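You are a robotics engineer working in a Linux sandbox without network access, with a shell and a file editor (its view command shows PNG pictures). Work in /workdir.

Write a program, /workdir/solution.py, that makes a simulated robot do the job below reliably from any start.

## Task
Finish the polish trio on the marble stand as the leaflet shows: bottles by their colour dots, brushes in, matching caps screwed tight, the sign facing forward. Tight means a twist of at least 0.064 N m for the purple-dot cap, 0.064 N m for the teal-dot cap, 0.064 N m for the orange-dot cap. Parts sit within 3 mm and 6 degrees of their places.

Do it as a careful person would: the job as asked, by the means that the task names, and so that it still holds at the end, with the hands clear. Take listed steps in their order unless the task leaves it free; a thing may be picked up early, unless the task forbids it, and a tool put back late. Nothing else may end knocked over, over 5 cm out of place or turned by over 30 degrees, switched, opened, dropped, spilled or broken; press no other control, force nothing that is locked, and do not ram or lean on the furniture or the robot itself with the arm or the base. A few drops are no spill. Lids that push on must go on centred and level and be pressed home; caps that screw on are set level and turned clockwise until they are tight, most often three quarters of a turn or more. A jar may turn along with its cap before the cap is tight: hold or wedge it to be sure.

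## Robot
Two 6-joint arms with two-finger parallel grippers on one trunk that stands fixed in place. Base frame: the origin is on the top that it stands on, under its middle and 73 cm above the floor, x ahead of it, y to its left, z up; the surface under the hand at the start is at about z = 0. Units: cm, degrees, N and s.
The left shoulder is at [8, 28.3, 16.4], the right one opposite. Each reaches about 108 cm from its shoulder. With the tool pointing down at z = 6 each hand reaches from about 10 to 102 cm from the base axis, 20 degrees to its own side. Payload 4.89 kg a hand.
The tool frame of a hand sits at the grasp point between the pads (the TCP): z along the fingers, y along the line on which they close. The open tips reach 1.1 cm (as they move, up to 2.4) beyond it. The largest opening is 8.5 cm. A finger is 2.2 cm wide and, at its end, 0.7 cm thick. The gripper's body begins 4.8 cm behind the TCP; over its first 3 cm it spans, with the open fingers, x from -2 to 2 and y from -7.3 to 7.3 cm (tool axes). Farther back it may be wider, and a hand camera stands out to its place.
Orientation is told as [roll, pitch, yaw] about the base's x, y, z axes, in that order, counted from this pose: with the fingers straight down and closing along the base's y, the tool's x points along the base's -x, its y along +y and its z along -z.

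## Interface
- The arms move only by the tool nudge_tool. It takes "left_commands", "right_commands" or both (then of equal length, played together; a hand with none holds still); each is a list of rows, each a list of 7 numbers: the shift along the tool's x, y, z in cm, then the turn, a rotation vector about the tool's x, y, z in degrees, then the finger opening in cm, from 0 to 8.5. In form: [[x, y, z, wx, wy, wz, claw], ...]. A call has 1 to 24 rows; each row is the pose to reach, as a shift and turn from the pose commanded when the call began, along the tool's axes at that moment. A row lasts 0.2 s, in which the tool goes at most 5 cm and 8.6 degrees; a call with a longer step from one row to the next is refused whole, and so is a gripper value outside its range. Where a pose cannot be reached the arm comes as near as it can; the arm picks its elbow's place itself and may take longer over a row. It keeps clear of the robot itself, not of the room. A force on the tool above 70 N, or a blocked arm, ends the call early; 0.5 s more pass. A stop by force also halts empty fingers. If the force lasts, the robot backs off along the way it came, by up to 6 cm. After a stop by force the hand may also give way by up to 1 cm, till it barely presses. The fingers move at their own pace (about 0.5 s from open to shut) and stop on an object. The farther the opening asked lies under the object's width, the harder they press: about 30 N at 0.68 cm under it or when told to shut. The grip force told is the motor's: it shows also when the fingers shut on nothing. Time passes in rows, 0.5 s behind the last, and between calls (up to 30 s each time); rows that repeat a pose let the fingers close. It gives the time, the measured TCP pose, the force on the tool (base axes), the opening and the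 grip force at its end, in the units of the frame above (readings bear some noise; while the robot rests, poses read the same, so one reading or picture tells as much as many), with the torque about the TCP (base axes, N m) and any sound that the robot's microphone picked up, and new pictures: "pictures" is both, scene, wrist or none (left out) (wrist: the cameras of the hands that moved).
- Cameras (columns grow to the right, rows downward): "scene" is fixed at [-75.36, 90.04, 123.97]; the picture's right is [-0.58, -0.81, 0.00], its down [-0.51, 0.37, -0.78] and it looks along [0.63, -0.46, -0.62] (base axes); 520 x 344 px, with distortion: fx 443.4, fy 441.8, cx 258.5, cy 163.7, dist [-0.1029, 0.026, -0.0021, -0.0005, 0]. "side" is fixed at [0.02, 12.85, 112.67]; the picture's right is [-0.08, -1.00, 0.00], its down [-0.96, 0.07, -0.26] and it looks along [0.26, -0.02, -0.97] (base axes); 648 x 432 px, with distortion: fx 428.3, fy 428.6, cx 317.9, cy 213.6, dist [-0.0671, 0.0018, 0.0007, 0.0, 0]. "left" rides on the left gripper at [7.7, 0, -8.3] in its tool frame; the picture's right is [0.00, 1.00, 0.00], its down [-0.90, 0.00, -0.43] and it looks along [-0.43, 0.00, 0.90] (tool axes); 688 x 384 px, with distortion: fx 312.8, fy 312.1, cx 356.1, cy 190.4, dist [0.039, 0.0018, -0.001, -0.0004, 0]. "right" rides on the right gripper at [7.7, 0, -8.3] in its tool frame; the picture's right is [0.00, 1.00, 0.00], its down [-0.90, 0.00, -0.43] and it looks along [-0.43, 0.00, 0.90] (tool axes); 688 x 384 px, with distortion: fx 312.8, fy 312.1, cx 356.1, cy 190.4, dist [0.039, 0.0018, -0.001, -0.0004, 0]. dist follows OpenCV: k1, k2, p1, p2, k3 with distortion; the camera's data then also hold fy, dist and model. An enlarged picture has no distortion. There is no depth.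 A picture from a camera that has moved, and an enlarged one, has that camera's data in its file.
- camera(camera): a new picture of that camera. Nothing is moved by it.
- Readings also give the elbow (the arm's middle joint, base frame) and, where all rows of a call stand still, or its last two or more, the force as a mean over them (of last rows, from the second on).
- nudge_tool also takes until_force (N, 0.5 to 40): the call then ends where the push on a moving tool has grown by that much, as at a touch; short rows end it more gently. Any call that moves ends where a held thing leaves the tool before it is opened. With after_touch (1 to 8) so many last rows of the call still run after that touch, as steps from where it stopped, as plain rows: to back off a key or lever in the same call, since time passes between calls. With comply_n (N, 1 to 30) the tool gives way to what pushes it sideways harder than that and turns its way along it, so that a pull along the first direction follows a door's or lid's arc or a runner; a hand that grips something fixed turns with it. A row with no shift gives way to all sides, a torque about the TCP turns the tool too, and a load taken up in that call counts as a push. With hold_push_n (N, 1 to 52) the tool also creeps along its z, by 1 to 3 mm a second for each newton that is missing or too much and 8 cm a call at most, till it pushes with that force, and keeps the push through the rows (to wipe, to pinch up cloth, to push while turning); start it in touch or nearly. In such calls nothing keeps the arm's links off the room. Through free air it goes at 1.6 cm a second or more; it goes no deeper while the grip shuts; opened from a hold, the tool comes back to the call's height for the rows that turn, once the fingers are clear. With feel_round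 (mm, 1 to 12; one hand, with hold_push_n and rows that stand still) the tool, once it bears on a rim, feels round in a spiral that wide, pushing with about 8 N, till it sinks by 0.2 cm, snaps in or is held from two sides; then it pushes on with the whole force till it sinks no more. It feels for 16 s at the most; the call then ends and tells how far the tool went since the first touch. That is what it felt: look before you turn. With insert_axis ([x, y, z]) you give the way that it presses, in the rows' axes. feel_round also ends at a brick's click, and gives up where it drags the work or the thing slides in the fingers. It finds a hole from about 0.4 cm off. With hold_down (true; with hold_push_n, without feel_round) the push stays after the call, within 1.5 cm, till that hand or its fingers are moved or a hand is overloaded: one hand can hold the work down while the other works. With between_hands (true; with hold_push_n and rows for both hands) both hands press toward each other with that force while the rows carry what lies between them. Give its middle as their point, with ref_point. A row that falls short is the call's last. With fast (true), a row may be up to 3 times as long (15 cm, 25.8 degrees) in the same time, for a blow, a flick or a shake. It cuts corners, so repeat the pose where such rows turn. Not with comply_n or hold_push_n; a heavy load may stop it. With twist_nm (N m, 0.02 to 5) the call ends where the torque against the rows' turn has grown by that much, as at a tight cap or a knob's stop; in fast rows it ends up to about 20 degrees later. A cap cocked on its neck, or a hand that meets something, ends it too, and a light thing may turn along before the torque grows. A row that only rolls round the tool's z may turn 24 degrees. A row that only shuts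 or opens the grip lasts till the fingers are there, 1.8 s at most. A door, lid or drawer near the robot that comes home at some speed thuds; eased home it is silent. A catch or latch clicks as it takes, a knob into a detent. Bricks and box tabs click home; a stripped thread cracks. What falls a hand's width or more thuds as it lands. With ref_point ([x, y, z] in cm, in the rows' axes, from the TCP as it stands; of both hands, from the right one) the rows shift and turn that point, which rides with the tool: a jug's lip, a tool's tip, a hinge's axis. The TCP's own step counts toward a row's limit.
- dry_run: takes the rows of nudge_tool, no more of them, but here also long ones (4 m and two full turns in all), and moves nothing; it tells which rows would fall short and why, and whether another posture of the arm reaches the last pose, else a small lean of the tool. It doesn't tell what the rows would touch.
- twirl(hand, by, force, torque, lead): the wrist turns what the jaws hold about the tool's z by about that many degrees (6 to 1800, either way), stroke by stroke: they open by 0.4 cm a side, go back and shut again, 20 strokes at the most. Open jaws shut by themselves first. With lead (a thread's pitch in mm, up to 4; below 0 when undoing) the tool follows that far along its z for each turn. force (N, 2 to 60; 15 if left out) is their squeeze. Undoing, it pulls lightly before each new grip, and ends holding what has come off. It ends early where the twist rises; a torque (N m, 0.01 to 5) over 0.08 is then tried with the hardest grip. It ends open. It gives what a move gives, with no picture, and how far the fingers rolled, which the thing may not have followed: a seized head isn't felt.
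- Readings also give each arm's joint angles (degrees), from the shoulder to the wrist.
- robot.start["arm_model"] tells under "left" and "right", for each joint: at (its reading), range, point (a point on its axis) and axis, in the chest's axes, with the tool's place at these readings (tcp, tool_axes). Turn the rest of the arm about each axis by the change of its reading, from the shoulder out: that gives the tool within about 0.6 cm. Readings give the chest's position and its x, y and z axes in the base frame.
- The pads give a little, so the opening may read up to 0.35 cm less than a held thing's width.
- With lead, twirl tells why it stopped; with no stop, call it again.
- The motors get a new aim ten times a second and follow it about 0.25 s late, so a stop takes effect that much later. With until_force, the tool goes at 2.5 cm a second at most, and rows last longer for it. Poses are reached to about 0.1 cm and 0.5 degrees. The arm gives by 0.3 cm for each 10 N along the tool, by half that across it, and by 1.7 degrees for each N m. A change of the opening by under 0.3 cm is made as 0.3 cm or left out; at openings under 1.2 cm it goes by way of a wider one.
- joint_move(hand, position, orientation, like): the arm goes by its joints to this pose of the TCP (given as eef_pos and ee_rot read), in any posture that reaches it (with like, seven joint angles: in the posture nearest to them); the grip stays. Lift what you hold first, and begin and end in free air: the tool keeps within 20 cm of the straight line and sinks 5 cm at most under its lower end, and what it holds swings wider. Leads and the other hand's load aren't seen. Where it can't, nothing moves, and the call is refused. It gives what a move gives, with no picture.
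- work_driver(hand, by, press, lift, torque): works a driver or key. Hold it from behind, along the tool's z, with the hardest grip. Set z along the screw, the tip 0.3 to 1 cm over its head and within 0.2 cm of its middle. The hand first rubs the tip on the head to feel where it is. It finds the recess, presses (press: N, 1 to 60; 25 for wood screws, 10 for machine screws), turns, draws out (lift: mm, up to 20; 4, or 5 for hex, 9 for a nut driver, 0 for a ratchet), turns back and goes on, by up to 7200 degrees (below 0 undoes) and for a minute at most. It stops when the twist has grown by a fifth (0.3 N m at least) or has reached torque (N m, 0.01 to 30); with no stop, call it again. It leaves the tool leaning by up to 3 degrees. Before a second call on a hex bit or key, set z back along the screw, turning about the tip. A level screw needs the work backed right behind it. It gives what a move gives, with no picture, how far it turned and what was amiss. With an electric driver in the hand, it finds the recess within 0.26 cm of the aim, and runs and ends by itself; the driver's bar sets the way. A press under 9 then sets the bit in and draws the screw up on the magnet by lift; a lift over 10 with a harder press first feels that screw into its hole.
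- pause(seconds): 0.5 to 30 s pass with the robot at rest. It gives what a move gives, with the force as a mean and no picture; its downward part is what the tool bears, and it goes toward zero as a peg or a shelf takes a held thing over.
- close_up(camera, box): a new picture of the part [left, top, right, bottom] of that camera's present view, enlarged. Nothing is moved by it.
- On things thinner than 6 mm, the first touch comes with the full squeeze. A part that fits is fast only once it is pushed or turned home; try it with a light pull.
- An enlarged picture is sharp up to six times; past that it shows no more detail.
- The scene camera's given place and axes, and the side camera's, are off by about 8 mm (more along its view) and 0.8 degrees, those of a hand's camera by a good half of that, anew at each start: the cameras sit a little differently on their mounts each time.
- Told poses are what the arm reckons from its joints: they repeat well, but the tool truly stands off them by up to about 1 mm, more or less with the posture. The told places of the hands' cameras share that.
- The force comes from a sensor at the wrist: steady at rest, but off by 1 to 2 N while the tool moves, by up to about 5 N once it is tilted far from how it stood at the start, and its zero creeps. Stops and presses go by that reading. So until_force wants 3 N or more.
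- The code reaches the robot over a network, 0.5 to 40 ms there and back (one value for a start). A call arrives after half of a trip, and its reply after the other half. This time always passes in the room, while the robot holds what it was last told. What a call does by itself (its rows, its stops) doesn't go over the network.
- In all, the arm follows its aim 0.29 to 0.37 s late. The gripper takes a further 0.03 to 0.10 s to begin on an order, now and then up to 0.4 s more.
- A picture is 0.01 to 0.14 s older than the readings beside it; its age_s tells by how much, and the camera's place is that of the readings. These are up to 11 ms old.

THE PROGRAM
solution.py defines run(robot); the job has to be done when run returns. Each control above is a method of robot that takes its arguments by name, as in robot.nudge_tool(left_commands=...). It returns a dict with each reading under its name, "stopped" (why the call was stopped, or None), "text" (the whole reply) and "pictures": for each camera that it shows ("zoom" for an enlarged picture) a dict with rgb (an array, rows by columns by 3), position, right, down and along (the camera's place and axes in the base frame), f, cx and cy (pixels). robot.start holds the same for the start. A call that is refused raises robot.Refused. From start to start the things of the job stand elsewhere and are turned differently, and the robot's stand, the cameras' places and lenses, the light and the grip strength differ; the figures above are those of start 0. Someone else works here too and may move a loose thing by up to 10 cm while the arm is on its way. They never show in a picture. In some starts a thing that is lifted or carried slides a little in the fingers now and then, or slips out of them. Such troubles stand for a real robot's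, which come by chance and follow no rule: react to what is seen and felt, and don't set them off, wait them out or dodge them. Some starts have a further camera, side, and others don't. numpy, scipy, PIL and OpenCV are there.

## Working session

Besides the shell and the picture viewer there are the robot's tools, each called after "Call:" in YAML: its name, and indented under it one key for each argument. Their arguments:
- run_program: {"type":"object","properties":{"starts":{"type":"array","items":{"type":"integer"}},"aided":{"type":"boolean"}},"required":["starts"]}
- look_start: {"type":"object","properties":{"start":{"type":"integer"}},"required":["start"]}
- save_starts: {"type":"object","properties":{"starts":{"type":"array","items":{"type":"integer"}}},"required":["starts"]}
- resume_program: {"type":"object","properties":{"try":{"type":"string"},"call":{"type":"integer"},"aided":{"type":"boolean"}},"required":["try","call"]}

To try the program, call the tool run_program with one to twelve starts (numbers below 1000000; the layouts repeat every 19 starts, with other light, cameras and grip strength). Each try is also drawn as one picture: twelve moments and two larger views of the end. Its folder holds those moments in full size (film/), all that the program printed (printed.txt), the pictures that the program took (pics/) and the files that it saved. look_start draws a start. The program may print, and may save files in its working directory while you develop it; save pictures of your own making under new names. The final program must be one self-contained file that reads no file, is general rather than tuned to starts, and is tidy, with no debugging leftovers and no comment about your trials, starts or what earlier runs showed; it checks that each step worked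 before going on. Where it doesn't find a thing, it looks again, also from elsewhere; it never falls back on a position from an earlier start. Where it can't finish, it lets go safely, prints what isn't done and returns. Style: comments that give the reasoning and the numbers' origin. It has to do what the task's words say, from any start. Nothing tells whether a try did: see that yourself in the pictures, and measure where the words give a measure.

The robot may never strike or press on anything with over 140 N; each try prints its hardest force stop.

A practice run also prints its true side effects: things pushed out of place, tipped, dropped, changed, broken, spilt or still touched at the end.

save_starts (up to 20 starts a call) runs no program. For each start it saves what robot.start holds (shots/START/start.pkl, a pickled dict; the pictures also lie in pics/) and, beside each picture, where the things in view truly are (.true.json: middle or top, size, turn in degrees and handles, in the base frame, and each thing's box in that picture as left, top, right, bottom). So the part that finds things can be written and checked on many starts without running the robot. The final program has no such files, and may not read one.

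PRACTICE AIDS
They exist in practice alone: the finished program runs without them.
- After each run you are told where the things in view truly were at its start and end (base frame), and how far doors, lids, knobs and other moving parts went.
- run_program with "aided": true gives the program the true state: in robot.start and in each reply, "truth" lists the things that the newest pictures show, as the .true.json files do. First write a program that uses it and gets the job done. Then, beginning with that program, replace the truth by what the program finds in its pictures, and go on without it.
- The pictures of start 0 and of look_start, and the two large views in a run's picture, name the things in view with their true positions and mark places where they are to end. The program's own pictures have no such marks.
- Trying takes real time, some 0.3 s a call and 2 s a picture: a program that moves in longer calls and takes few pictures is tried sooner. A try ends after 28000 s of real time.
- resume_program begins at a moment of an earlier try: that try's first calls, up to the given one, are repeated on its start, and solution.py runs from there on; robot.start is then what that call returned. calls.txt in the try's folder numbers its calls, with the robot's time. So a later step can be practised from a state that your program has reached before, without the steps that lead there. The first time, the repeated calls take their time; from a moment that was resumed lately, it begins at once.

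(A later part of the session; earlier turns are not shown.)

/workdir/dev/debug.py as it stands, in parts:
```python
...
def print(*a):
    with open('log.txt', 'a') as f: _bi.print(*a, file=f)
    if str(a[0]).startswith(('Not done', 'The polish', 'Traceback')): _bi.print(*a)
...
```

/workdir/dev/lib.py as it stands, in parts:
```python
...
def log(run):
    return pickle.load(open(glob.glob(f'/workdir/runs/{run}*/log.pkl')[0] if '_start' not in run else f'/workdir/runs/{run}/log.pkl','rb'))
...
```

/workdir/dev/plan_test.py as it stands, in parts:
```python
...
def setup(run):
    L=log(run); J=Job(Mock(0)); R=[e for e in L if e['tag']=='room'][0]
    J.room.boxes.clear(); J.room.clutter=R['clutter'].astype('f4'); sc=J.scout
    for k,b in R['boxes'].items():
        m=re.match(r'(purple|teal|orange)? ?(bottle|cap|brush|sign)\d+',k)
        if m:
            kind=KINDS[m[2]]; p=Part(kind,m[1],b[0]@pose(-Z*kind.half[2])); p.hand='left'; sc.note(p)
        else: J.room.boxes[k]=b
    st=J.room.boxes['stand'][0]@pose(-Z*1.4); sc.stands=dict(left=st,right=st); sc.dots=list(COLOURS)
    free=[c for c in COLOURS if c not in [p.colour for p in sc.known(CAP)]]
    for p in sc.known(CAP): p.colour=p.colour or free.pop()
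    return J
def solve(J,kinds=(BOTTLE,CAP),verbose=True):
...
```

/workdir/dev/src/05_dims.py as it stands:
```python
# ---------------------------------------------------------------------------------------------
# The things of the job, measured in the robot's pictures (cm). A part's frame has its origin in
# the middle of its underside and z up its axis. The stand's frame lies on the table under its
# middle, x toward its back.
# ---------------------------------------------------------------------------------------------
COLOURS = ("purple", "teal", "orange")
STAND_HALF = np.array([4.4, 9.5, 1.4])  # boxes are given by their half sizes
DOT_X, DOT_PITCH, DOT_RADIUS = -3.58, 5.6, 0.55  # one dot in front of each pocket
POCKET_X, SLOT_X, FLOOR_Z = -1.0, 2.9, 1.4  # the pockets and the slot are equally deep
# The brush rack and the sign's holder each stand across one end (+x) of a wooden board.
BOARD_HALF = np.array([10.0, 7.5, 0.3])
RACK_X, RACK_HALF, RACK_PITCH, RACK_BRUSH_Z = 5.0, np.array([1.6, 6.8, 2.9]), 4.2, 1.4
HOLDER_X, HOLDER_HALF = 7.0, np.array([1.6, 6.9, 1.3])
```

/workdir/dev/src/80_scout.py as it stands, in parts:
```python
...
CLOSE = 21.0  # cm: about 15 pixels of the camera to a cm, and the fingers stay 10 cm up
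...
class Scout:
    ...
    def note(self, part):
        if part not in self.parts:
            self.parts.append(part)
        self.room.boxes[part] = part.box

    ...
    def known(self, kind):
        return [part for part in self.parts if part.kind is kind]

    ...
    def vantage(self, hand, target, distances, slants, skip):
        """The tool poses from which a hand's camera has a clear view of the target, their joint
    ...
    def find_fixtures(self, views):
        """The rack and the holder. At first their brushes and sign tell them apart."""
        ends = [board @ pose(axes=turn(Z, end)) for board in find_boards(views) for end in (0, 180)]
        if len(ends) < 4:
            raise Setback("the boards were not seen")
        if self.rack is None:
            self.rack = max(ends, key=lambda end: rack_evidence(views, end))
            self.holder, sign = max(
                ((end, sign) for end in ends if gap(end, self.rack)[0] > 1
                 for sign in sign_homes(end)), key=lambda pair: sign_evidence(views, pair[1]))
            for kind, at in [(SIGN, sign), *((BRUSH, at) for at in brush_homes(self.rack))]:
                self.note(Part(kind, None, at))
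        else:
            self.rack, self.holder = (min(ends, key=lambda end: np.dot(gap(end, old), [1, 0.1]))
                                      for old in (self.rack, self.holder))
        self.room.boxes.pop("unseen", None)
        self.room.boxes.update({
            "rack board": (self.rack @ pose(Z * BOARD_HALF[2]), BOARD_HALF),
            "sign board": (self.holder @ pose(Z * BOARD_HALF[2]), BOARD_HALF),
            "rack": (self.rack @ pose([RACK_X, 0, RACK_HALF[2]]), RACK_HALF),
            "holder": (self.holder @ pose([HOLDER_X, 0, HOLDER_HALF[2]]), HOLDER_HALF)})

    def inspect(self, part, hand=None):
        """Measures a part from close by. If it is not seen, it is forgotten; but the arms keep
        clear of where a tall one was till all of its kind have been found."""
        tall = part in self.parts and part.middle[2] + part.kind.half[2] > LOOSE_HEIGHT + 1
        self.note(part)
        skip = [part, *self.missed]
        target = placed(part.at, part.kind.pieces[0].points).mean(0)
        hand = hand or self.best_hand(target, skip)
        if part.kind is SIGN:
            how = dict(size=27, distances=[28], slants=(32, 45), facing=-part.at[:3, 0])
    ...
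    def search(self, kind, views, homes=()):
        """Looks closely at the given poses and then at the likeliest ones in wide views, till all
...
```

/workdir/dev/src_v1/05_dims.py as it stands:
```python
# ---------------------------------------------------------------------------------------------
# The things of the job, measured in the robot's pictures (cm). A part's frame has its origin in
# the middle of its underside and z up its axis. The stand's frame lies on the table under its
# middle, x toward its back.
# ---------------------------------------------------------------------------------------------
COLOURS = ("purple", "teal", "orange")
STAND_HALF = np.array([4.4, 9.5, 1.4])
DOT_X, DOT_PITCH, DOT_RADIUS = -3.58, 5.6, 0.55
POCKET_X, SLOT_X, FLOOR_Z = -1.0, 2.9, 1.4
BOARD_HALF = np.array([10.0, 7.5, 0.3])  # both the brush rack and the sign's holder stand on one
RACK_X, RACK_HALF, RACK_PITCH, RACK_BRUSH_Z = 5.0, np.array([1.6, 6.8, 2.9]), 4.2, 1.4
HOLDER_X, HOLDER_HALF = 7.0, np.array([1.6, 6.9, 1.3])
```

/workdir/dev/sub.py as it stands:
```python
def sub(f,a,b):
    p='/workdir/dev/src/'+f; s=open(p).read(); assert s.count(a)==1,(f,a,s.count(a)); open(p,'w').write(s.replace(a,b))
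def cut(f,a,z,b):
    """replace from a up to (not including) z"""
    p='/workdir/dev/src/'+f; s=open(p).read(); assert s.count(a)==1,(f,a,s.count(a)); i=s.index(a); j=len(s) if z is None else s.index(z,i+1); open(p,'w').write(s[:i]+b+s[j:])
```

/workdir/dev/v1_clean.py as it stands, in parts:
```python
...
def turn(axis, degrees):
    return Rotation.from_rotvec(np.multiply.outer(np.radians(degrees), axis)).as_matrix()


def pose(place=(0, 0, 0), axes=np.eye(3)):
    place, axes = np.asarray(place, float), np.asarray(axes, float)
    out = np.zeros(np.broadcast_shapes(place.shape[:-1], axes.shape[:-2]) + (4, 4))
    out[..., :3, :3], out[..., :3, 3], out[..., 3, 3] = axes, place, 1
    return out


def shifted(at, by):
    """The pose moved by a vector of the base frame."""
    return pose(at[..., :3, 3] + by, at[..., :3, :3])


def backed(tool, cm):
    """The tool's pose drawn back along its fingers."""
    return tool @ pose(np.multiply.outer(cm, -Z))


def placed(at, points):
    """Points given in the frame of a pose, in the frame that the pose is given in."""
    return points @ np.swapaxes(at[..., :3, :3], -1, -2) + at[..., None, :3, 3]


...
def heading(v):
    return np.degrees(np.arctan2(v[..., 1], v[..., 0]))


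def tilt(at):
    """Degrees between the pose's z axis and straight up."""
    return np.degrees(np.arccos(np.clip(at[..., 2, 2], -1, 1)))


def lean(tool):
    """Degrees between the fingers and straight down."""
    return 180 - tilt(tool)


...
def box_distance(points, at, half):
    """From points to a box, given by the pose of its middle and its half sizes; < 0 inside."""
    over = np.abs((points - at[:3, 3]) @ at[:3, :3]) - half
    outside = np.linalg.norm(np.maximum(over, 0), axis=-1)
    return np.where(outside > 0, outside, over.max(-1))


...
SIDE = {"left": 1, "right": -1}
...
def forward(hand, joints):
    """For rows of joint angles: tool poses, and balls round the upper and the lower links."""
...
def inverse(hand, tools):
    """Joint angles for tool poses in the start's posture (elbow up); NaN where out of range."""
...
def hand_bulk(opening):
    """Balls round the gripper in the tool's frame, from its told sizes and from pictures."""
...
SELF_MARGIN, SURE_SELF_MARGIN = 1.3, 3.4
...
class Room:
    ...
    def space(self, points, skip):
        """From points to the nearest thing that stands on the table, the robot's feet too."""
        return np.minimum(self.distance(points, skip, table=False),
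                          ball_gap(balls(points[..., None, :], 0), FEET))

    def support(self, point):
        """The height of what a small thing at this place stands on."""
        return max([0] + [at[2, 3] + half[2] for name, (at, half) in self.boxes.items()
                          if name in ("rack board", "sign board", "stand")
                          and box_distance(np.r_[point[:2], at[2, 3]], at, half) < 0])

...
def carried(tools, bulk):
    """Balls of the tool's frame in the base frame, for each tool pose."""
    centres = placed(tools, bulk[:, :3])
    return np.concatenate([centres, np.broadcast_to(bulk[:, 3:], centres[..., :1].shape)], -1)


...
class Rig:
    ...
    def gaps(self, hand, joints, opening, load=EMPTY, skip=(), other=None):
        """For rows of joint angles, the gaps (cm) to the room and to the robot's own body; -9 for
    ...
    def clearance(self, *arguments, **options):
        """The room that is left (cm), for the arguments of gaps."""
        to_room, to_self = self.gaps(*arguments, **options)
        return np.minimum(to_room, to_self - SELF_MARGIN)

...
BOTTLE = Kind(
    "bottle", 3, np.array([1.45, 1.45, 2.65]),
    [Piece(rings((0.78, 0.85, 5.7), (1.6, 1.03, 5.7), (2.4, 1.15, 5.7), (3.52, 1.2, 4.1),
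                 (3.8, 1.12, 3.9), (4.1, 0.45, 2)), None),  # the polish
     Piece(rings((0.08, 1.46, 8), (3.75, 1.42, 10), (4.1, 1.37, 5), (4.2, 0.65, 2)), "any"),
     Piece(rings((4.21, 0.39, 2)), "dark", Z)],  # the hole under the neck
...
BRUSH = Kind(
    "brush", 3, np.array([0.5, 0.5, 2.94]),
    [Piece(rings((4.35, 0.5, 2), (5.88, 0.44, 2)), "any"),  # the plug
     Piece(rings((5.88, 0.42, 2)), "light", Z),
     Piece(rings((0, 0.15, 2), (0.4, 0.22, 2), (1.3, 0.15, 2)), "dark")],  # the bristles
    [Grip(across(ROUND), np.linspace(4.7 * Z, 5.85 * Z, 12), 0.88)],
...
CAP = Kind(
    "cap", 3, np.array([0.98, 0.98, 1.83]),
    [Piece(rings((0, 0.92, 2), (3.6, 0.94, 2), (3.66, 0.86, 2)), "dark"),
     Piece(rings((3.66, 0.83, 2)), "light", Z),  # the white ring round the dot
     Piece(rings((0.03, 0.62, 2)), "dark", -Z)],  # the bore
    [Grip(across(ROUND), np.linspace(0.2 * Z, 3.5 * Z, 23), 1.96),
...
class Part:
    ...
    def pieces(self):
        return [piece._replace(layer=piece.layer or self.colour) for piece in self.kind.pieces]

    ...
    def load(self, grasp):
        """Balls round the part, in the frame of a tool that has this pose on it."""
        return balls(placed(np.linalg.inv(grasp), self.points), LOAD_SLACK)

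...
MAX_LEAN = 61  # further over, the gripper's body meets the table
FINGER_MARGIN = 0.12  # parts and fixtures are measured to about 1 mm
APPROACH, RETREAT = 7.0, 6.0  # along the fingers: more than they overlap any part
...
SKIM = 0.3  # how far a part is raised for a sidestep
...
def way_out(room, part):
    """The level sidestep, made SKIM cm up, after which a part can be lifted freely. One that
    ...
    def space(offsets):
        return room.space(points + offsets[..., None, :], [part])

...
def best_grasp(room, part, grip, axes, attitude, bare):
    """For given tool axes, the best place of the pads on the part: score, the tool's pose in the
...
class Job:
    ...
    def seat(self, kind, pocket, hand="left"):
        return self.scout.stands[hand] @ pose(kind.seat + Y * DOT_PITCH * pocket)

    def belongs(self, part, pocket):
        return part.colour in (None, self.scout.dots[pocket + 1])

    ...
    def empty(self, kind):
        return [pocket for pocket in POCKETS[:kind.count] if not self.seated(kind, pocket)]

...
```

View /tmp/a.png

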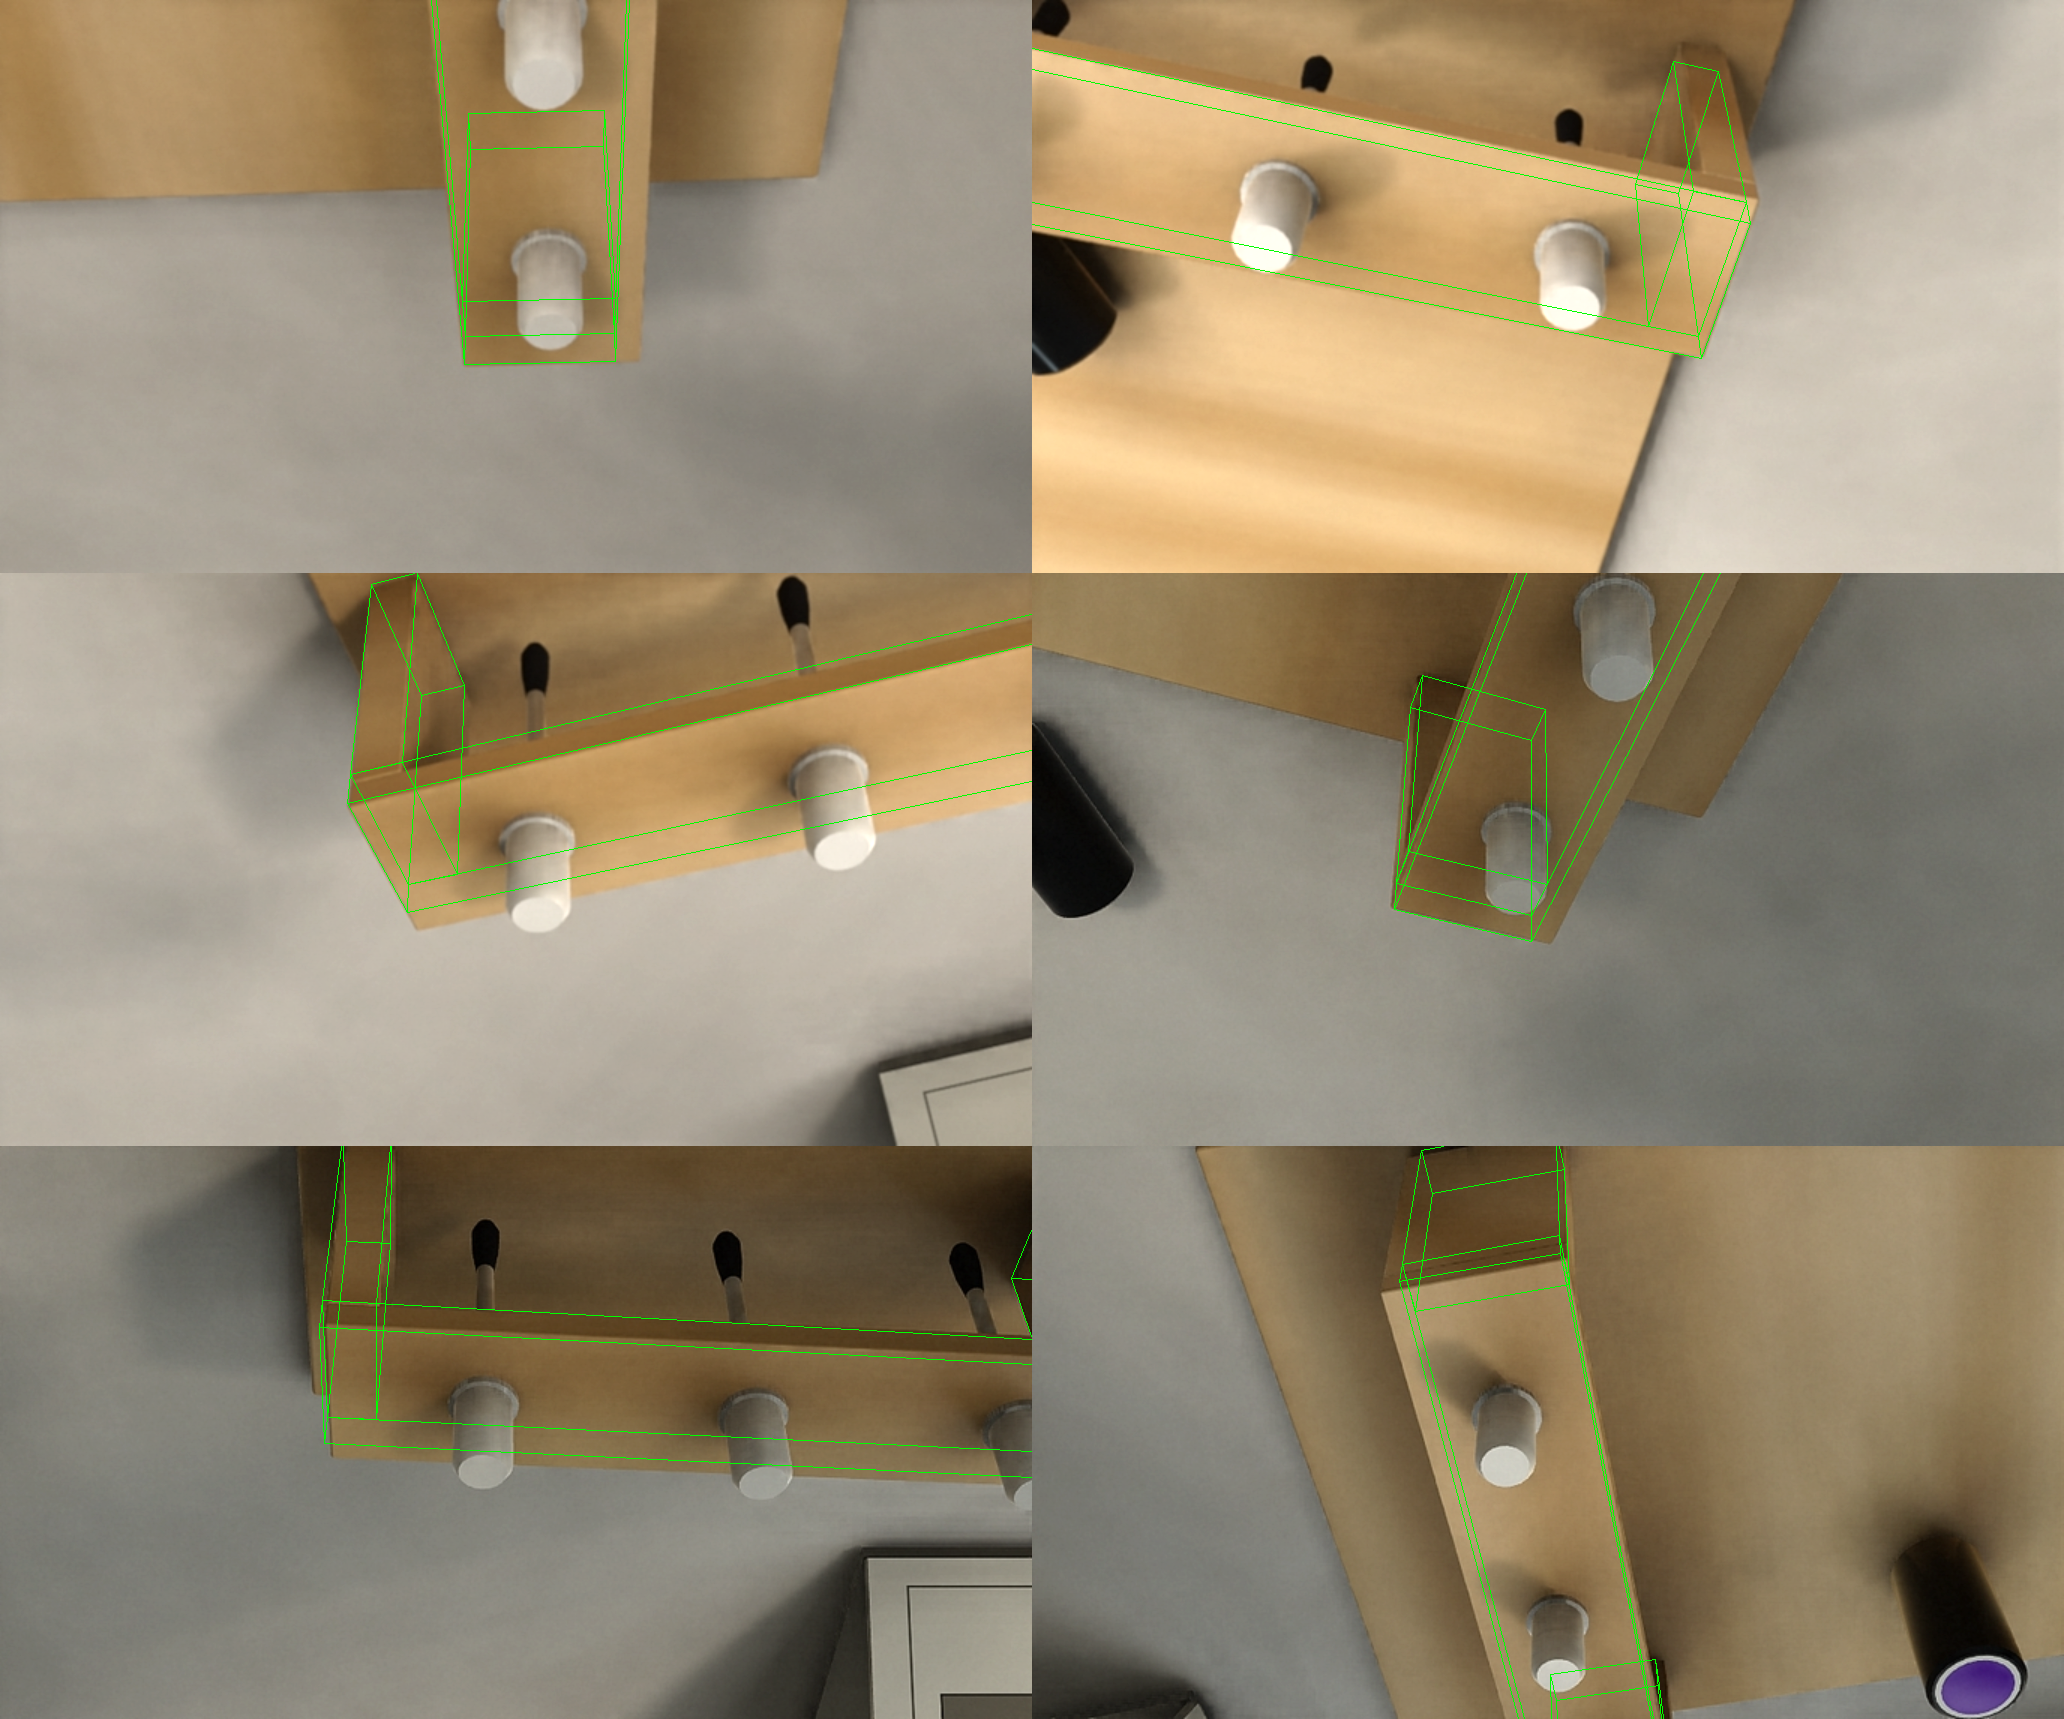

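```bash
cd /workdir; grep -n "RACK_HALF\|\"rack\"" dev/src/*.py; cp -r dev/src dev/src_v1clean; python3 - <<'E'
exec(open('/workdir/dev/sub.py').read())
sub('05_dims.py','''RACK_X, RACK_HALF, RACK_PITCH, RACK_BRUSH_Z = 5.0, np.array([1.6, 6.8, 2.9]), 4.2, 1.4
HOLDER_X, HOLDER_HALF = 7.0, np.array([1.6, 6.9, 1.3])
''','''RACK_X, RACK_PITCH, RACK_BRUSH_Z, HOLDER_X = 5.0, 4.2, 1.4, 7.0
# Their boxes (middle, half sizes), widened by the 0.2 cm that a board's place may be off.
RACK = {"rack bar": ([RACK_X, 0, 5.5], [1.6, 6.8, 0.3]),
        "left leg": ([RACK_X, 6.2, 2.9], [1.6, 0.6, 2.9]),
        "right leg": ([RACK_X, -6.2, 2.9], [1.6, 0.6, 2.9]),
        "rack board": (Z * BOARD_HALF[2], BOARD_HALF)}
HOLDER = {"holder": ([HOLDER_X, 0, 1.3], [1.6, 6.9, 1.3]),
          "sign board": (Z * BOARD_HALF[2], BOARD_HALF)}
'''.replace('Z * BOARD_HALF[2]','[0, 0, BOARD_HALF[2]]'))
cut('80_scout.py','''        self.room.boxes.update({
            "rack board"''','''
    def inspect''','''        for board, boxes in ((self.rack, RACK), (self.holder, HOLDER)):
            self.room.boxes.update({name: (board @ pose(middle), np.array(half))
                                    for name, (middle, half) in boxes.items()})
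''')
sub2=open('/workdir/dev/plan_test.py').read()
if 'RACK.items' not in sub2:
    sub2=sub2.replace("    st=J.room.boxes['stand']","""    if 'rack' in J.room.boxes:
        del J.room.boxes['rack']; b=J.room.boxes['rack board'][0]@pose(-Z*.3)
        J.room.boxes.update({n:(b@pose(m),np.array(h)) for n,(m,h) in RACK.items()})
    st=J.room.boxes['stand']""")
    open('/workdir/dev/plan_test.py','w').write(sub2)
E
cat > dev/mc.py <<'E'
# Monte Carlo: move one loose part by 3..10 cm and see whether the planner can seat it
__name__='x'
exec(open('/workdir/dev/plan_test.py').read())
RUNS=['016_start0','024_start20','024_start21','017_start22','017_start23','015_start5','023_start25','017_start26','017_start27','023_start28','023_start29','023_start30','017_start31','017_start32','024_start33','017_start34','017_start35','023_start36','017_start37']
import os
def base(l):
    f=f'/tmp/mcroom{l}.pkl'
    if not os.path.exists(f): pickle.dump([e for e in log(RUNS[l]) if e['tag']=='room'][:1],open(f,'wb'))
    return pickle.load(open(f,'rb'))
def scene(l):
    global log
    keep=log; L=base(l); log=lambda r:L
    J=setup(0); log=keep; return J
def seat_all(J,kind,but=None):
    for p in J.scout.known(kind):
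        if p is but: continue
        k=[q for q in J.empty(kind) if J.belongs(p,q)][0]
        p.at=J.seat(kind,k); p.hand='left'
        if kind is CAP: p.tight=True; p.at=shifted(p.at,-.3*Z)
        J.scout.note(p)
def sample(seed):
    r=np.random.default_rng(seed); l=seed%19; J=scene(l)
    kind=CAP if r.random()<.65 else BOTTLE
    P=J.scout.known(kind); part=P[r.integers(len(P))]
    if kind is CAP: seat_all(J,BOTTLE); seat_all(J,BRUSH)
    seat_all(J,kind,part)
    at0=part.at; low=placed(at0,part.points)[:,2].min(); mid=part.middle.copy()
    if 10<tilt(at0)<85 or tilt(at0)>95: # leaning: lay it flat
        ax=turn(Z,heading(at0[:3,2]))@turn(Y,90); at0=pose(np.r_[mid[:2],kind.half[0]],ax)@pose(-Z*kind.half[2]); low=0; mid=np.r_[mid[:2],kind.half[0]]
    for _ in range(200):
        d=r.uniform(3,10)*turn(Z,r.uniform(0,360))[:,0]; R=turn(Z,r.uniform(-25,25))
        at=pose(mid+d+R@(at0[:3,3]-mid),R@at0[:3,:3]); pts=placed(at,part.points)
        fl=np.array([J.room.support(q) for q in pts[::2]])
        if np.ptp(fl)>0 or fl[0]>1 or pts[:,0].min()<J.scout.stands['left'][0,3]-35: continue
        at=shifted(at,Z*(fl[0]-low)); pts=placed(at,part.points)
        if J.room.space(pts[pts[:,2]>fl[0]+.3],[part]).min()>.1: break
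    else: return None
    part.at=at; J.scout.note(part); return J,part
def trial(seed):
    s=sample(seed)
    if not s: return
    J,part=s; mid=part.middle.copy(); t=tilt(part.at); rk=(np.linalg.inv(J.room.boxes['rack board'][0])@np.r_[mid,1])[:2]
    tg=placed(part.at,part.kind.pieces[0].points).mean(0)
    nv=[len(J.scout.vantage(h,tg,[CLOSE],[19,32,45],[part])[0]) for h in SIDE]
    out=solve(J,(part.kind,))
    print(seed,'L%d'%(seed%19),part,mid,'tilt%.0f'%t,'rack',rk,'views',nv,' | '.join(out),flush=True)
if sys.argv[0].endswith('mc.py'):
    for a in sys.argv[1:]:
        for seed in (range(*map(int,a.split(':'))) if ':' in a else [int(a)]): trial(seed)
E
export OMP_NUM_THREADS=1 OPENBLAS_NUM_THREADS=1; time python3 dev/mc.py 0:19
```

```text
dev/src/05_dims.py:12:RACK_X, RACK_HALF, RACK_PITCH, RACK_BRUSH_Z = 5.0, np.array([1.6, 6.8, 2.9]), 4.2, 1.4
dev/src/80_scout.py:213:            "rack": (self.rack @ pose([RACK_X, 0, RACK_HALF[2]]), RACK_HALF),
0 L0 teal cap [ 29.29 -26.01   2.43] tilt0 rack [-3.22 -0.09] views [69, 59] capt:seatl 0/0 o2.0 2s
1 L1 purple cap [ 42.15 -15.12   0.98] tilt90 rack [ 8.65 10.38] views [49, 50] capp:lay l 15/0 o0.7 14s | capp:stanl 45/45 o2.0 4s | capp:seatl 0/0 o2.0 2s
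2 L2 purple cap [ 41.79 -11.53   1.03] tilt92 rack [ 8.69 13.95] views [54, 55] capp:lay l 2/0 o2.0 14s | capp:stanl 37/52 o2.0 4s | capp:seatl 0/0 o2.0 2s
3 L3 purple cap [ 26.16 -21.06   2.43] tilt0 rack [-8.49  4.79] views [69, 58] capp:seatl 0/0 o2.0 2s
4 L4 orange bottle [17.85  5.78  2.65] tilt0 rack [-20.47  28.3 ] views [63, 64] boto:seatl 0/0 o2.0 1s
5 L5 purple bottle [27.27 23.07  3.25] tilt0 rack [-1.69 42.63] views [54, 60] botp:seatl 0/0 o2.0 1s
6 L6 orange cap [33.3   8.18  0.98] tilt90 rack [-3.12 26.78] views [59, 58] capo:lay l 0/0 o2.0 14s | capo:stanl 37/52 o2.0 5s | capo:seatl 0/0 o2.0 2s
7 L7 teal cap [ 33.16 -25.76   1.6 ] tilt91 rack [-0.34 -0.26] views [64, 59] capt:stanl 46/45 o2.0 4s | capt:seatl 0/0 o2.0 2s
8 L8 purple cap [ 34.22 -22.16   1.6 ] tilt91 rack [4.06 2.63] views [16, 14] !!no cap is in reach
9 L9 orange bottle [14.63 -5.86  2.65] tilt0 rack [-13.87  19.64] views [59, 53] boto:seatl 0/0 o2.0 1s
10 L10 purple bottle [28.13  7.46  2.65] tilt0 rack [-3.8  31.57] views [66, 66] botp:seatl 0/0 o2.0 side0.5 1s
11 L11 teal cap [ 11.2  -12.17   1.  ] tilt91 rack [-22.05   3.33] views [51, 3] capt:lay l 1/0 o2.0 8s | capt:stanl 30/60 o2.0 4s | capt:seatl 0/0 o2.0 2s
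12 L12 orange cap [ 16.39 -25.27   1.  ] tilt91 rack [-17.54  -1.69] views [54, 19] capo:stanl 46/45 o2.0 4s | capo:seatl 0/0 o2.0 2s
13 L13 orange bottle [16.08 23.1   1.47] tilt90 rack [-17.42  47.16] views [42, 53] boto:lay l 7/8 o2.0 4s | boto:seatl 60/30 o2.0 0s
14 L14 teal bottle [35.15 15.09  3.25] tilt0 rack [-0.53 35.84] views [56, 58] bott:seatl 0/0 o2.0 1s
15 L15 orange bottle [ 9.5  12.02  2.65] tilt0 rack [-25.54  27.7 ] views [54, 50] boto:seatl 0/0 o2.0 1s
16 L16 orange cap [ 21.91 -38.36   1.  ] tilt91 rack [-6.23 -9.4 ] views [29, 12] capo:lay l 15/0 o2.0 9s | capo:stanr 30/60 o2.0 4s | capo:seatr 0/0 o2.0 2s
17 L17 purple bottle [23.86  9.84  3.25] tilt0 rack [-20.9   37.68] views [67, 68] botp:seatl 0/0 o2.0 1s
18 L18 teal cap [ 15.43 -23.98   1.  ] tilt91 rack [-18.85  -0.74] views [50, 6] capt:stanl 38/52 o2.0 2s | capt:seatl 0/0 o2.0 2s
real	2m11.187s
user	2m6.251s
sys	0m1.545s
```

```bash
cd /workdir; export OMP_NUM_THREADS=1 OPENBLAS_NUM_THREADS=1; (python3 dev/mc.py 19:210 > /tmp/mc1.txt 2>&1 &) ; python3 dev/mc.py 210:400 > /tmp/mc2.txt 2>&1; sleep 60; cat /tmp/mc1.txt /tmp/mc2.txt | wc -l; grep -h '!!' /tmp/mc1.txt /tmp/mc2.txt
```

```text
Still running in the background as job /tmp/bash_jobs.1000/ecc70efc03d4 (pid 8730).
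```

```bash
cat /tmp/mc1.txt /tmp/mc2.txt | wc -l; grep -h '!!' /tmp/mc1.txt /tmp/mc2.txt; echo; grep -hv '!!' /tmp/mc1.txt /tmp/mc2.txt | awk '{s=$0; sub(/.*views \[/,"",s); split(s,a,/[],]/); if (a[1]+a[2]<25) print}'
```

```text
341
29 L10 purple cap [ 40.01 -19.95   1.59] tilt90 rack [7.36 3.86] views [19, 22] !!no cap is in reach
33 L14 orange cap [ 41.55 -23.49   1.6 ] tilt91 rack [ 6.87 -2.56] views [14, 17] !!no cap is in reach
52 L14 purple cap [ 41.98 -17.64   1.59] tilt90 rack [7.15 3.3 ] views [10, 11] !!no cap is in reach
69 L12 orange cap [  6.16 -31.59   1.  ] tilt91 rack [-27.43  -8.53] views [3, 0] !!no cap is in reach
105 L10 orange cap [ 13.47 -35.27   0.99] tilt90 rack [-19.57 -10.76] views [6, 0] !!no cap is in reach
109 L14 purple cap [ 42.15 -17.93   1.59] tilt90 rack [7.33 3.01] views [16, 17] !!no cap is in reach
110 L15 teal bottle [42.9  35.17  2.65] tilt0 rack [ 8.46 49.96] views [37, 25] !!no bottle is in reach
175 L4 purple cap [ 38.91 -24.56   1.58] tilt90 rack [3.65 0.33] views [30, 30] !!no cap is in reach
250 L3 orange cap [ 35.96 -30.42   1.6 ] tilt91 rack [ 2.01 -3.77] views [38, 36] !!no cap is in reach
337 L14 purple cap [ 40.82 -23.05   1.59] tilt90 rack [ 6.13 -2.14] views [7, 9] !!no cap is in reach
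360 L18 orange bottle [ 5.99 -4.92  2.65] tilt0 rack [-27.79  18.56] views [15, 5] !!no bottle is in reach
370 L9 teal bottle [33.9  35.14  1.54] tilt91 rack [ 5.4  60.64] views [57, 53] !!no bottle is in reach

59 L2 orange cap [  5.06 -19.65   0.98] tilt90 rack [-28.8  10.7] views [18, 4] capo:lay l 0/0 o2.0 8s | capo:stanl 45/45 o2.0 4s | capo:seatl 0/0 o2.0 2s
61 L4 orange cap [ 21.32 -47.11   0.99] tilt90 rack [-11.49 -23.95] views [7, 11] capo:lay r 30/0 o2.0 9s | capo:stanr 45/45 o2.0 6s | capo:seatr 0/0 o2.0 2s
107 L12 orange cap [ 13.91 -35.66   1.  ] tilt91 rack [-19.48 -12.2 ] views [13, 4] capo:stanl 61/30 o2.0 3s | capo:seatl 0/0 o2.0 2s
111 L16 orange cap [ 16.12 -41.61   1.  ] tilt91 rack [-11.34 -13.65] views [4, 0] capo:lay l 22/23 o2.0 9s | capo:stanl 38/53 o2.0 4s | capo:seatl 0/0 o2.0 2s
141 L8 orange bottle [ 4.34 30.13  1.45] tilt90 rack [-34.85  48.59] views [6, 3] boto:lay r 30/30 o0.7 2s | boto:stanr 37/52 o2.0 1s | boto:seatr 0/0 o2.0 1s
143 L10 orange cap [ 10.19 -29.13   0.99] tilt90 rack [-22.69  -4.54] views [12, 2] capo:lay l 30/0 o2.0 13s | capo:stanr 45/45 o2.0 7s | capo:seatr 0/0 o2.0 2s
149 L16 orange cap [ 19.36 -40.67   1.  ] tilt91 rack [ -8.32 -12.14] views [13, 7] capo:lay l 14/15 o2.0 8s | capo:stanl 38/53 o2.0 4s | capo:seatl 0/0 o2.0 2s
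162 L10 orange cap [ 20.07 -42.04   0.99] tilt90 rack [-13.15 -17.7 ] views [12, 7] capo:lay l 30/0 o0.7 10s | capo:stanr 45/45 o2.0 8s | capo:seatr 0/0 o2.0 2s
169 L17 teal cap [  8.82 -30.05   1.  ] tilt91 rack [-15.08  -4.55] views [10, 5] capt:stanl 31/60 o2.0 3s | capt:seatl 0/0 o2.0 2s
173 L2 orange cap [  2.84 -22.06   0.98] tilt90 rack [-31.3   8.6] views [9, 0] capo:lay l 15/15 o2.0 8s | capo:stanl 45/45 o2.0 4s | capo:seatl 0/0 o2.0 2s
188 L17 orange cap [  7.31 -28.82   0.99] tilt90 rack [-17.    -4.19] views [8, 4] capo:lay l 30/0 o2.0 8s | capo:stanr 45/45 o2.0 6s | capo:seatr 0/0 o2.0 2s
238 L10 teal cap [  9.93 -27.06   0.99] tilt90 rack [-22.89  -2.46] views [15, 3] capt:stanl 30/60 o2.0 3s | capt:seatl 0/0 o2.0 2s
293 L8 teal bottle [ 8.76 28.79  1.54] tilt89 rack [-30.26  48.08] views [7, 12] bott:lay r 23/22 o2.0 3s | bott:stanr 37/52 o2.0 1s | bott:seatr 0/0 o2.0 1s
304 L0 orange cap [ 22.32 -43.96   1.01] tilt91 rack [-11.12 -17.65] views [10, 13] capo:lay l 7/8 o2.0 9s | capo:stanl 38/53 o2.0 4s | capo:seatl 0/0 o2.0 2s
332 L9 teal cap [ 11.26 -34.13   1.  ] tilt91 rack [-17.24  -8.63] views [5, 0] capt:lay l 45/0 o2.0 14s | capt:stanr 45/45 o2.0 8s | capt:seatr 0/0 o2.0 2s
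345 L3 purple cap [ 38.85 -25.08   2.43] tilt0 rack [4.48 1.77] views [3, 3] capp:stanl 45/45 o2.0 side3.0 20s | capp:seatl 0/0 o2.0 1s
358 L16 orange cap [ 16.58 -41.21   1.  ] tilt91 rack [-10.95 -13.18] views [5, 0] capo:lay l 14/15 o2.0 8s | capo:stanl 38/53 o2.0 4s | capo:seatl 0/0 o2.0 2s
369 L8 orange bottle [10.44 30.52  1.45] tilt90 rack [-28.92  50.09] views [7, 11] boto:lay r 15/15 o2.0 3s | boto:stanr 37/52 o2.0 1s | boto:seatr 0/0 o2.0 1s
```

```bash
cd /workdir; cat > dev/t.py <<'E'
import sys; args=sys.argv[1:]; sys.argv=['t']
exec(open('/workdir/dev/mc.py').read())
for seed in map(int,args):
    J,part=sample(seed); rb=J.room.boxes['rack board'][0]
    ax=heading(rb[:3,:3].T@part.at[:3,2])
    ss=way_out(J.room,part); rig=J.rig
    out=[]
    for gi,grip in enumerate(part.kind.grips):
        n=[0,0,0,0]; why={}
        for axes in grip.axes[lean(part.at[:3,:3]@grip.axes)<MAX_LEAN]:
            n[0]+=1
            f=best_grasp(J.room,part,grip,axes,part.at,0)
            if not f: continue
            n[1]+=1; pick=part.at@f[1]
            for h in SIDE:
                q=inverse(h,backed(pick,np.linspace(0,APPROACH,6)))
                a,b=rig.gaps(h,q,f[2],skip=[part])
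                if min(a.min(),b.min()-SELF_MARGIN)<FINGER_MARGIN:
                    if a.min()==-9: k='reach'
                    elif a.min()<FINGER_MARGIN:
                        bulk=np.concatenate([carried(backed(pick,np.linspace(0,APPROACH,6)),hand_bulk(f[2])),forward(h,q)[2]],1).reshape(-1,4)
                        k=min([((box_distance(bulk[:,:3],*b_)-bulk[:,3]).min(),str(nm)) for nm,b_ in J.room.boxes.items() if nm is not part]+[((bulk[:,2]-bulk[:,3]).min(),'table')])[1]
                    else: k='self'
                    why[k]=why.get(k,0)+1; continue
                n[2]+=1
                lifted=shifted(pick,ss+np.outer(np.linspace(SKIM,8,5),Z))
                if rig.clearance(h,inverse(h,lifted),grip.width,skip=[part]).min()>FINGER_MARGIN: n[3]+=1
        out.append((n,why))
    print(seed,part,(np.linalg.inv(rb)@np.r_[part.middle,1])[:2],'axis %.0f'%ax,'side',(rb[:3,:3].T@ss)[:2],out,flush=True)
E
export OMP_NUM_THREADS=1 OPENBLAS_NUM_THREADS=1; grep -h '!!' /tmp/mc1.txt /tmp/mc2.txt | cut -d' ' -f1 | tr '\n' ' '; python3 dev/t.py 8 29 33 52 109 175 250 337 69 105 360 110 370
```

```text
29 33 52 69 105 109 110 175 208 250 337 360 370 8 purple cap [4.06 2.63] axis -87 side [-1.97 -0.36] [([182, 0, 0, 0], {}), ([18, 0, 0, 0], {})]
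29 purple cap [7.36 3.86] axis -123 side [1.4  0.54] [([182, 0, 0, 0], {}), ([18, 0, 0, 0], {})]
33 orange cap [ 6.87 -2.56] axis -65 side [0. 0.] [([182, 0, 0, 0], {}), ([18, 0, 0, 0], {})]
52 purple cap [7.15 3.3 ] axis -153 side [0. 0.] [([178, 0, 0, 0], {}), ([18, 0, 0, 0], {})]
109 purple cap [7.33 3.01] axis -132 side [0. 0.] [([178, 0, 0, 0], {}), ([18, 0, 0, 0], {})]
175 purple cap [3.65 0.33] axis 140 side [-2.88  0.85] [([178, 2, 0, 0], {'reach': 1, 'purple bottle': 1, 'stand': 2}), ([18, 0, 0, 0], {})]
250 orange cap [ 2.01 -3.77] axis -53 side [-0.95  0.31] [([182, 4, 0, 0], {'rack bar': 2, 'reach': 6}), ([18, 0, 0, 0], {})]
337 purple cap [ 6.13 -2.14] axis -137 side [0. 0.] [([178, 0, 0, 0], {}), ([18, 0, 0, 0], {})]
69 orange cap [-27.43  -8.53] axis 23 side [0. 0.] [([182, 0, 0, 0], {}), ([18, 10, 0, 0], {'reach': 3, 'self': 9, 'bracket': 5, 'wall': 2, 'table': 1})]
105 orange cap [-19.57 -10.76] axis 175 side [0. 0.] [([178, 0, 0, 0], {}), ([18, 0, 0, 0], {})]
360 orange bottle [-27.79  18.56] axis 0 side [-0.36 -0.34] [([68, 34, 0, 0], {'self': 15, 'bracket': 22, 'reach': 23, 'wall': 4, 'table': 4})]
110 teal bottle [ 8.46 49.96] axis 0 side [-0.69  0.73] [([68, 0, 0, 0], {})]
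370 teal bottle [ 5.4  60.64] axis 12 side [0. 0.] [([24, 0, 0, 0], {})]
```

```bash
cd /workdir; grep -h '!!' /tmp/mc1.txt /tmp/mc2.txt | grep '^208'; cat /tmp/mc1.txt /tmp/mc2.txt | wc -l; python3 - <<'E'
import glob,re,numpy as np,os
for d in sorted(glob.glob('runs/01[2-9]_*')+glob.glob('runs/02[0-4]_*')):
    f=d+'/log.txt' if os.path.exists(d+'/log.txt') else d+'/printed.txt'
    if not os.path.exists(f): continue
    cur=None; ev=[]; n=0; prev=None
    for l in open(f):
        m=re.search(r'MOVE (.*?) ->',l)
        if m: cur=m[1]; prev=None; n+=1
        m=re.search(r'inhand (\w+) w=([\d.]+).*dtool=\[(.*?)\]',l)
        if m:
            v=np.array(m[3].split(),float)
            if prev is not None and np.linalg.norm(v-prev)>.2: ev.append(f'{cur}:{m[1]}:{np.linalg.norm(v-prev):.1f}')
            prev=v
        m=re.search(r'lowered short=([-\d.]+)',l)
        if m and float(m[1])>.2: ev.append(f'{cur}:short{m[1]}')
        if 'slipped' in l: ev.append('SLIPPED '+str(cur))
    print(d,n,ev)
E
```

```text
208 L18 orange bottle [8.02 0.57 2.65] tilt0 rack [-25.61  24.  ] views [17, 15] !!no bottle is in reach
381
runs/012_start0 0 []
runs/012_start5 0 []
runs/013_start5 1 []
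runs/014_start5 13 ['brush:short5.73', 'brush:short5.65', 'brush:short5.73', 'brush:short5.69', 'brush:short4.23', 'brush:short4.34', 'brush:short4.28', 'brush:short4.25']
runs/015_start2 18 []
runs/015_start5 19 ['orange bottle:short0.52', 'purple cap:short0.66']
runs/016_start0 15 []
runs/016_start1 13 []
runs/016_start13 23 ['orange bottle:hover:0.3', 'orange bottle:short0.34', 'orange bottle:lifted:1.3', 'orange bottle:short1.37', 'orange bottle:short1.19', 'orange bottle:down:0.4', 'orange bottle:short0.55', 'orange bottle:short0.42', 'orange bottle:lifted:1.8', 'orange bottle:short2.46', 'orange bottle:short2.23']
runs/016_start9 16 ['teal bottle:short1.49']
runs/017_start22 16 []
runs/017_start23 16 []
runs/017_start25 18 ['orange bottle:short0.40']
runs/017_start26 17 []
runs/017_start27 17 ['teal bottle:hover:0.2', 'teal bottle:short0.30', 'purple cap:hover:0.2']
runs/017_start28 28 ['orange cap:short0.21']
runs/017_start31 13 ['sign:down:0.4', 'sign:short0.51']
runs/017_start32 20 ['orange bottle:hover:0.3', 'orange bottle:short0.45', 'teal bottle:short0.26', 'teal bottle:hover:0.3', 'teal bottle:short0.29']
runs/017_start34 14 []
runs/017_start35 15 []
runs/017_start36 25 ['purple cap:down:0.2']
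runs/017_start37 14 ['teal bottle:lifted:0.4', 'teal bottle:short0.32']
runs/018_start36 0 []
runs/019_start36 0 []
runs/020_start36 0 []
runs/021_start23 0 []
runs/022_start25 0 []
runs/023_start25 13 []
runs/023_start28 21 ['teal bottle:short0.49', 'teal cap:short0.33']
runs/023_start29 15 []
runs/023_start30 14 []
runs/023_start33 14 ['purple bottle:short0.31', 'orange cap:short0.24']
runs/023_start36 16 ['cap:short1.39']
runs/024_start20 20 []
runs/024_start21 19 []
runs/024_start33 21 ['purple bottle:short0.24', 'orange cap:short0.24']
```

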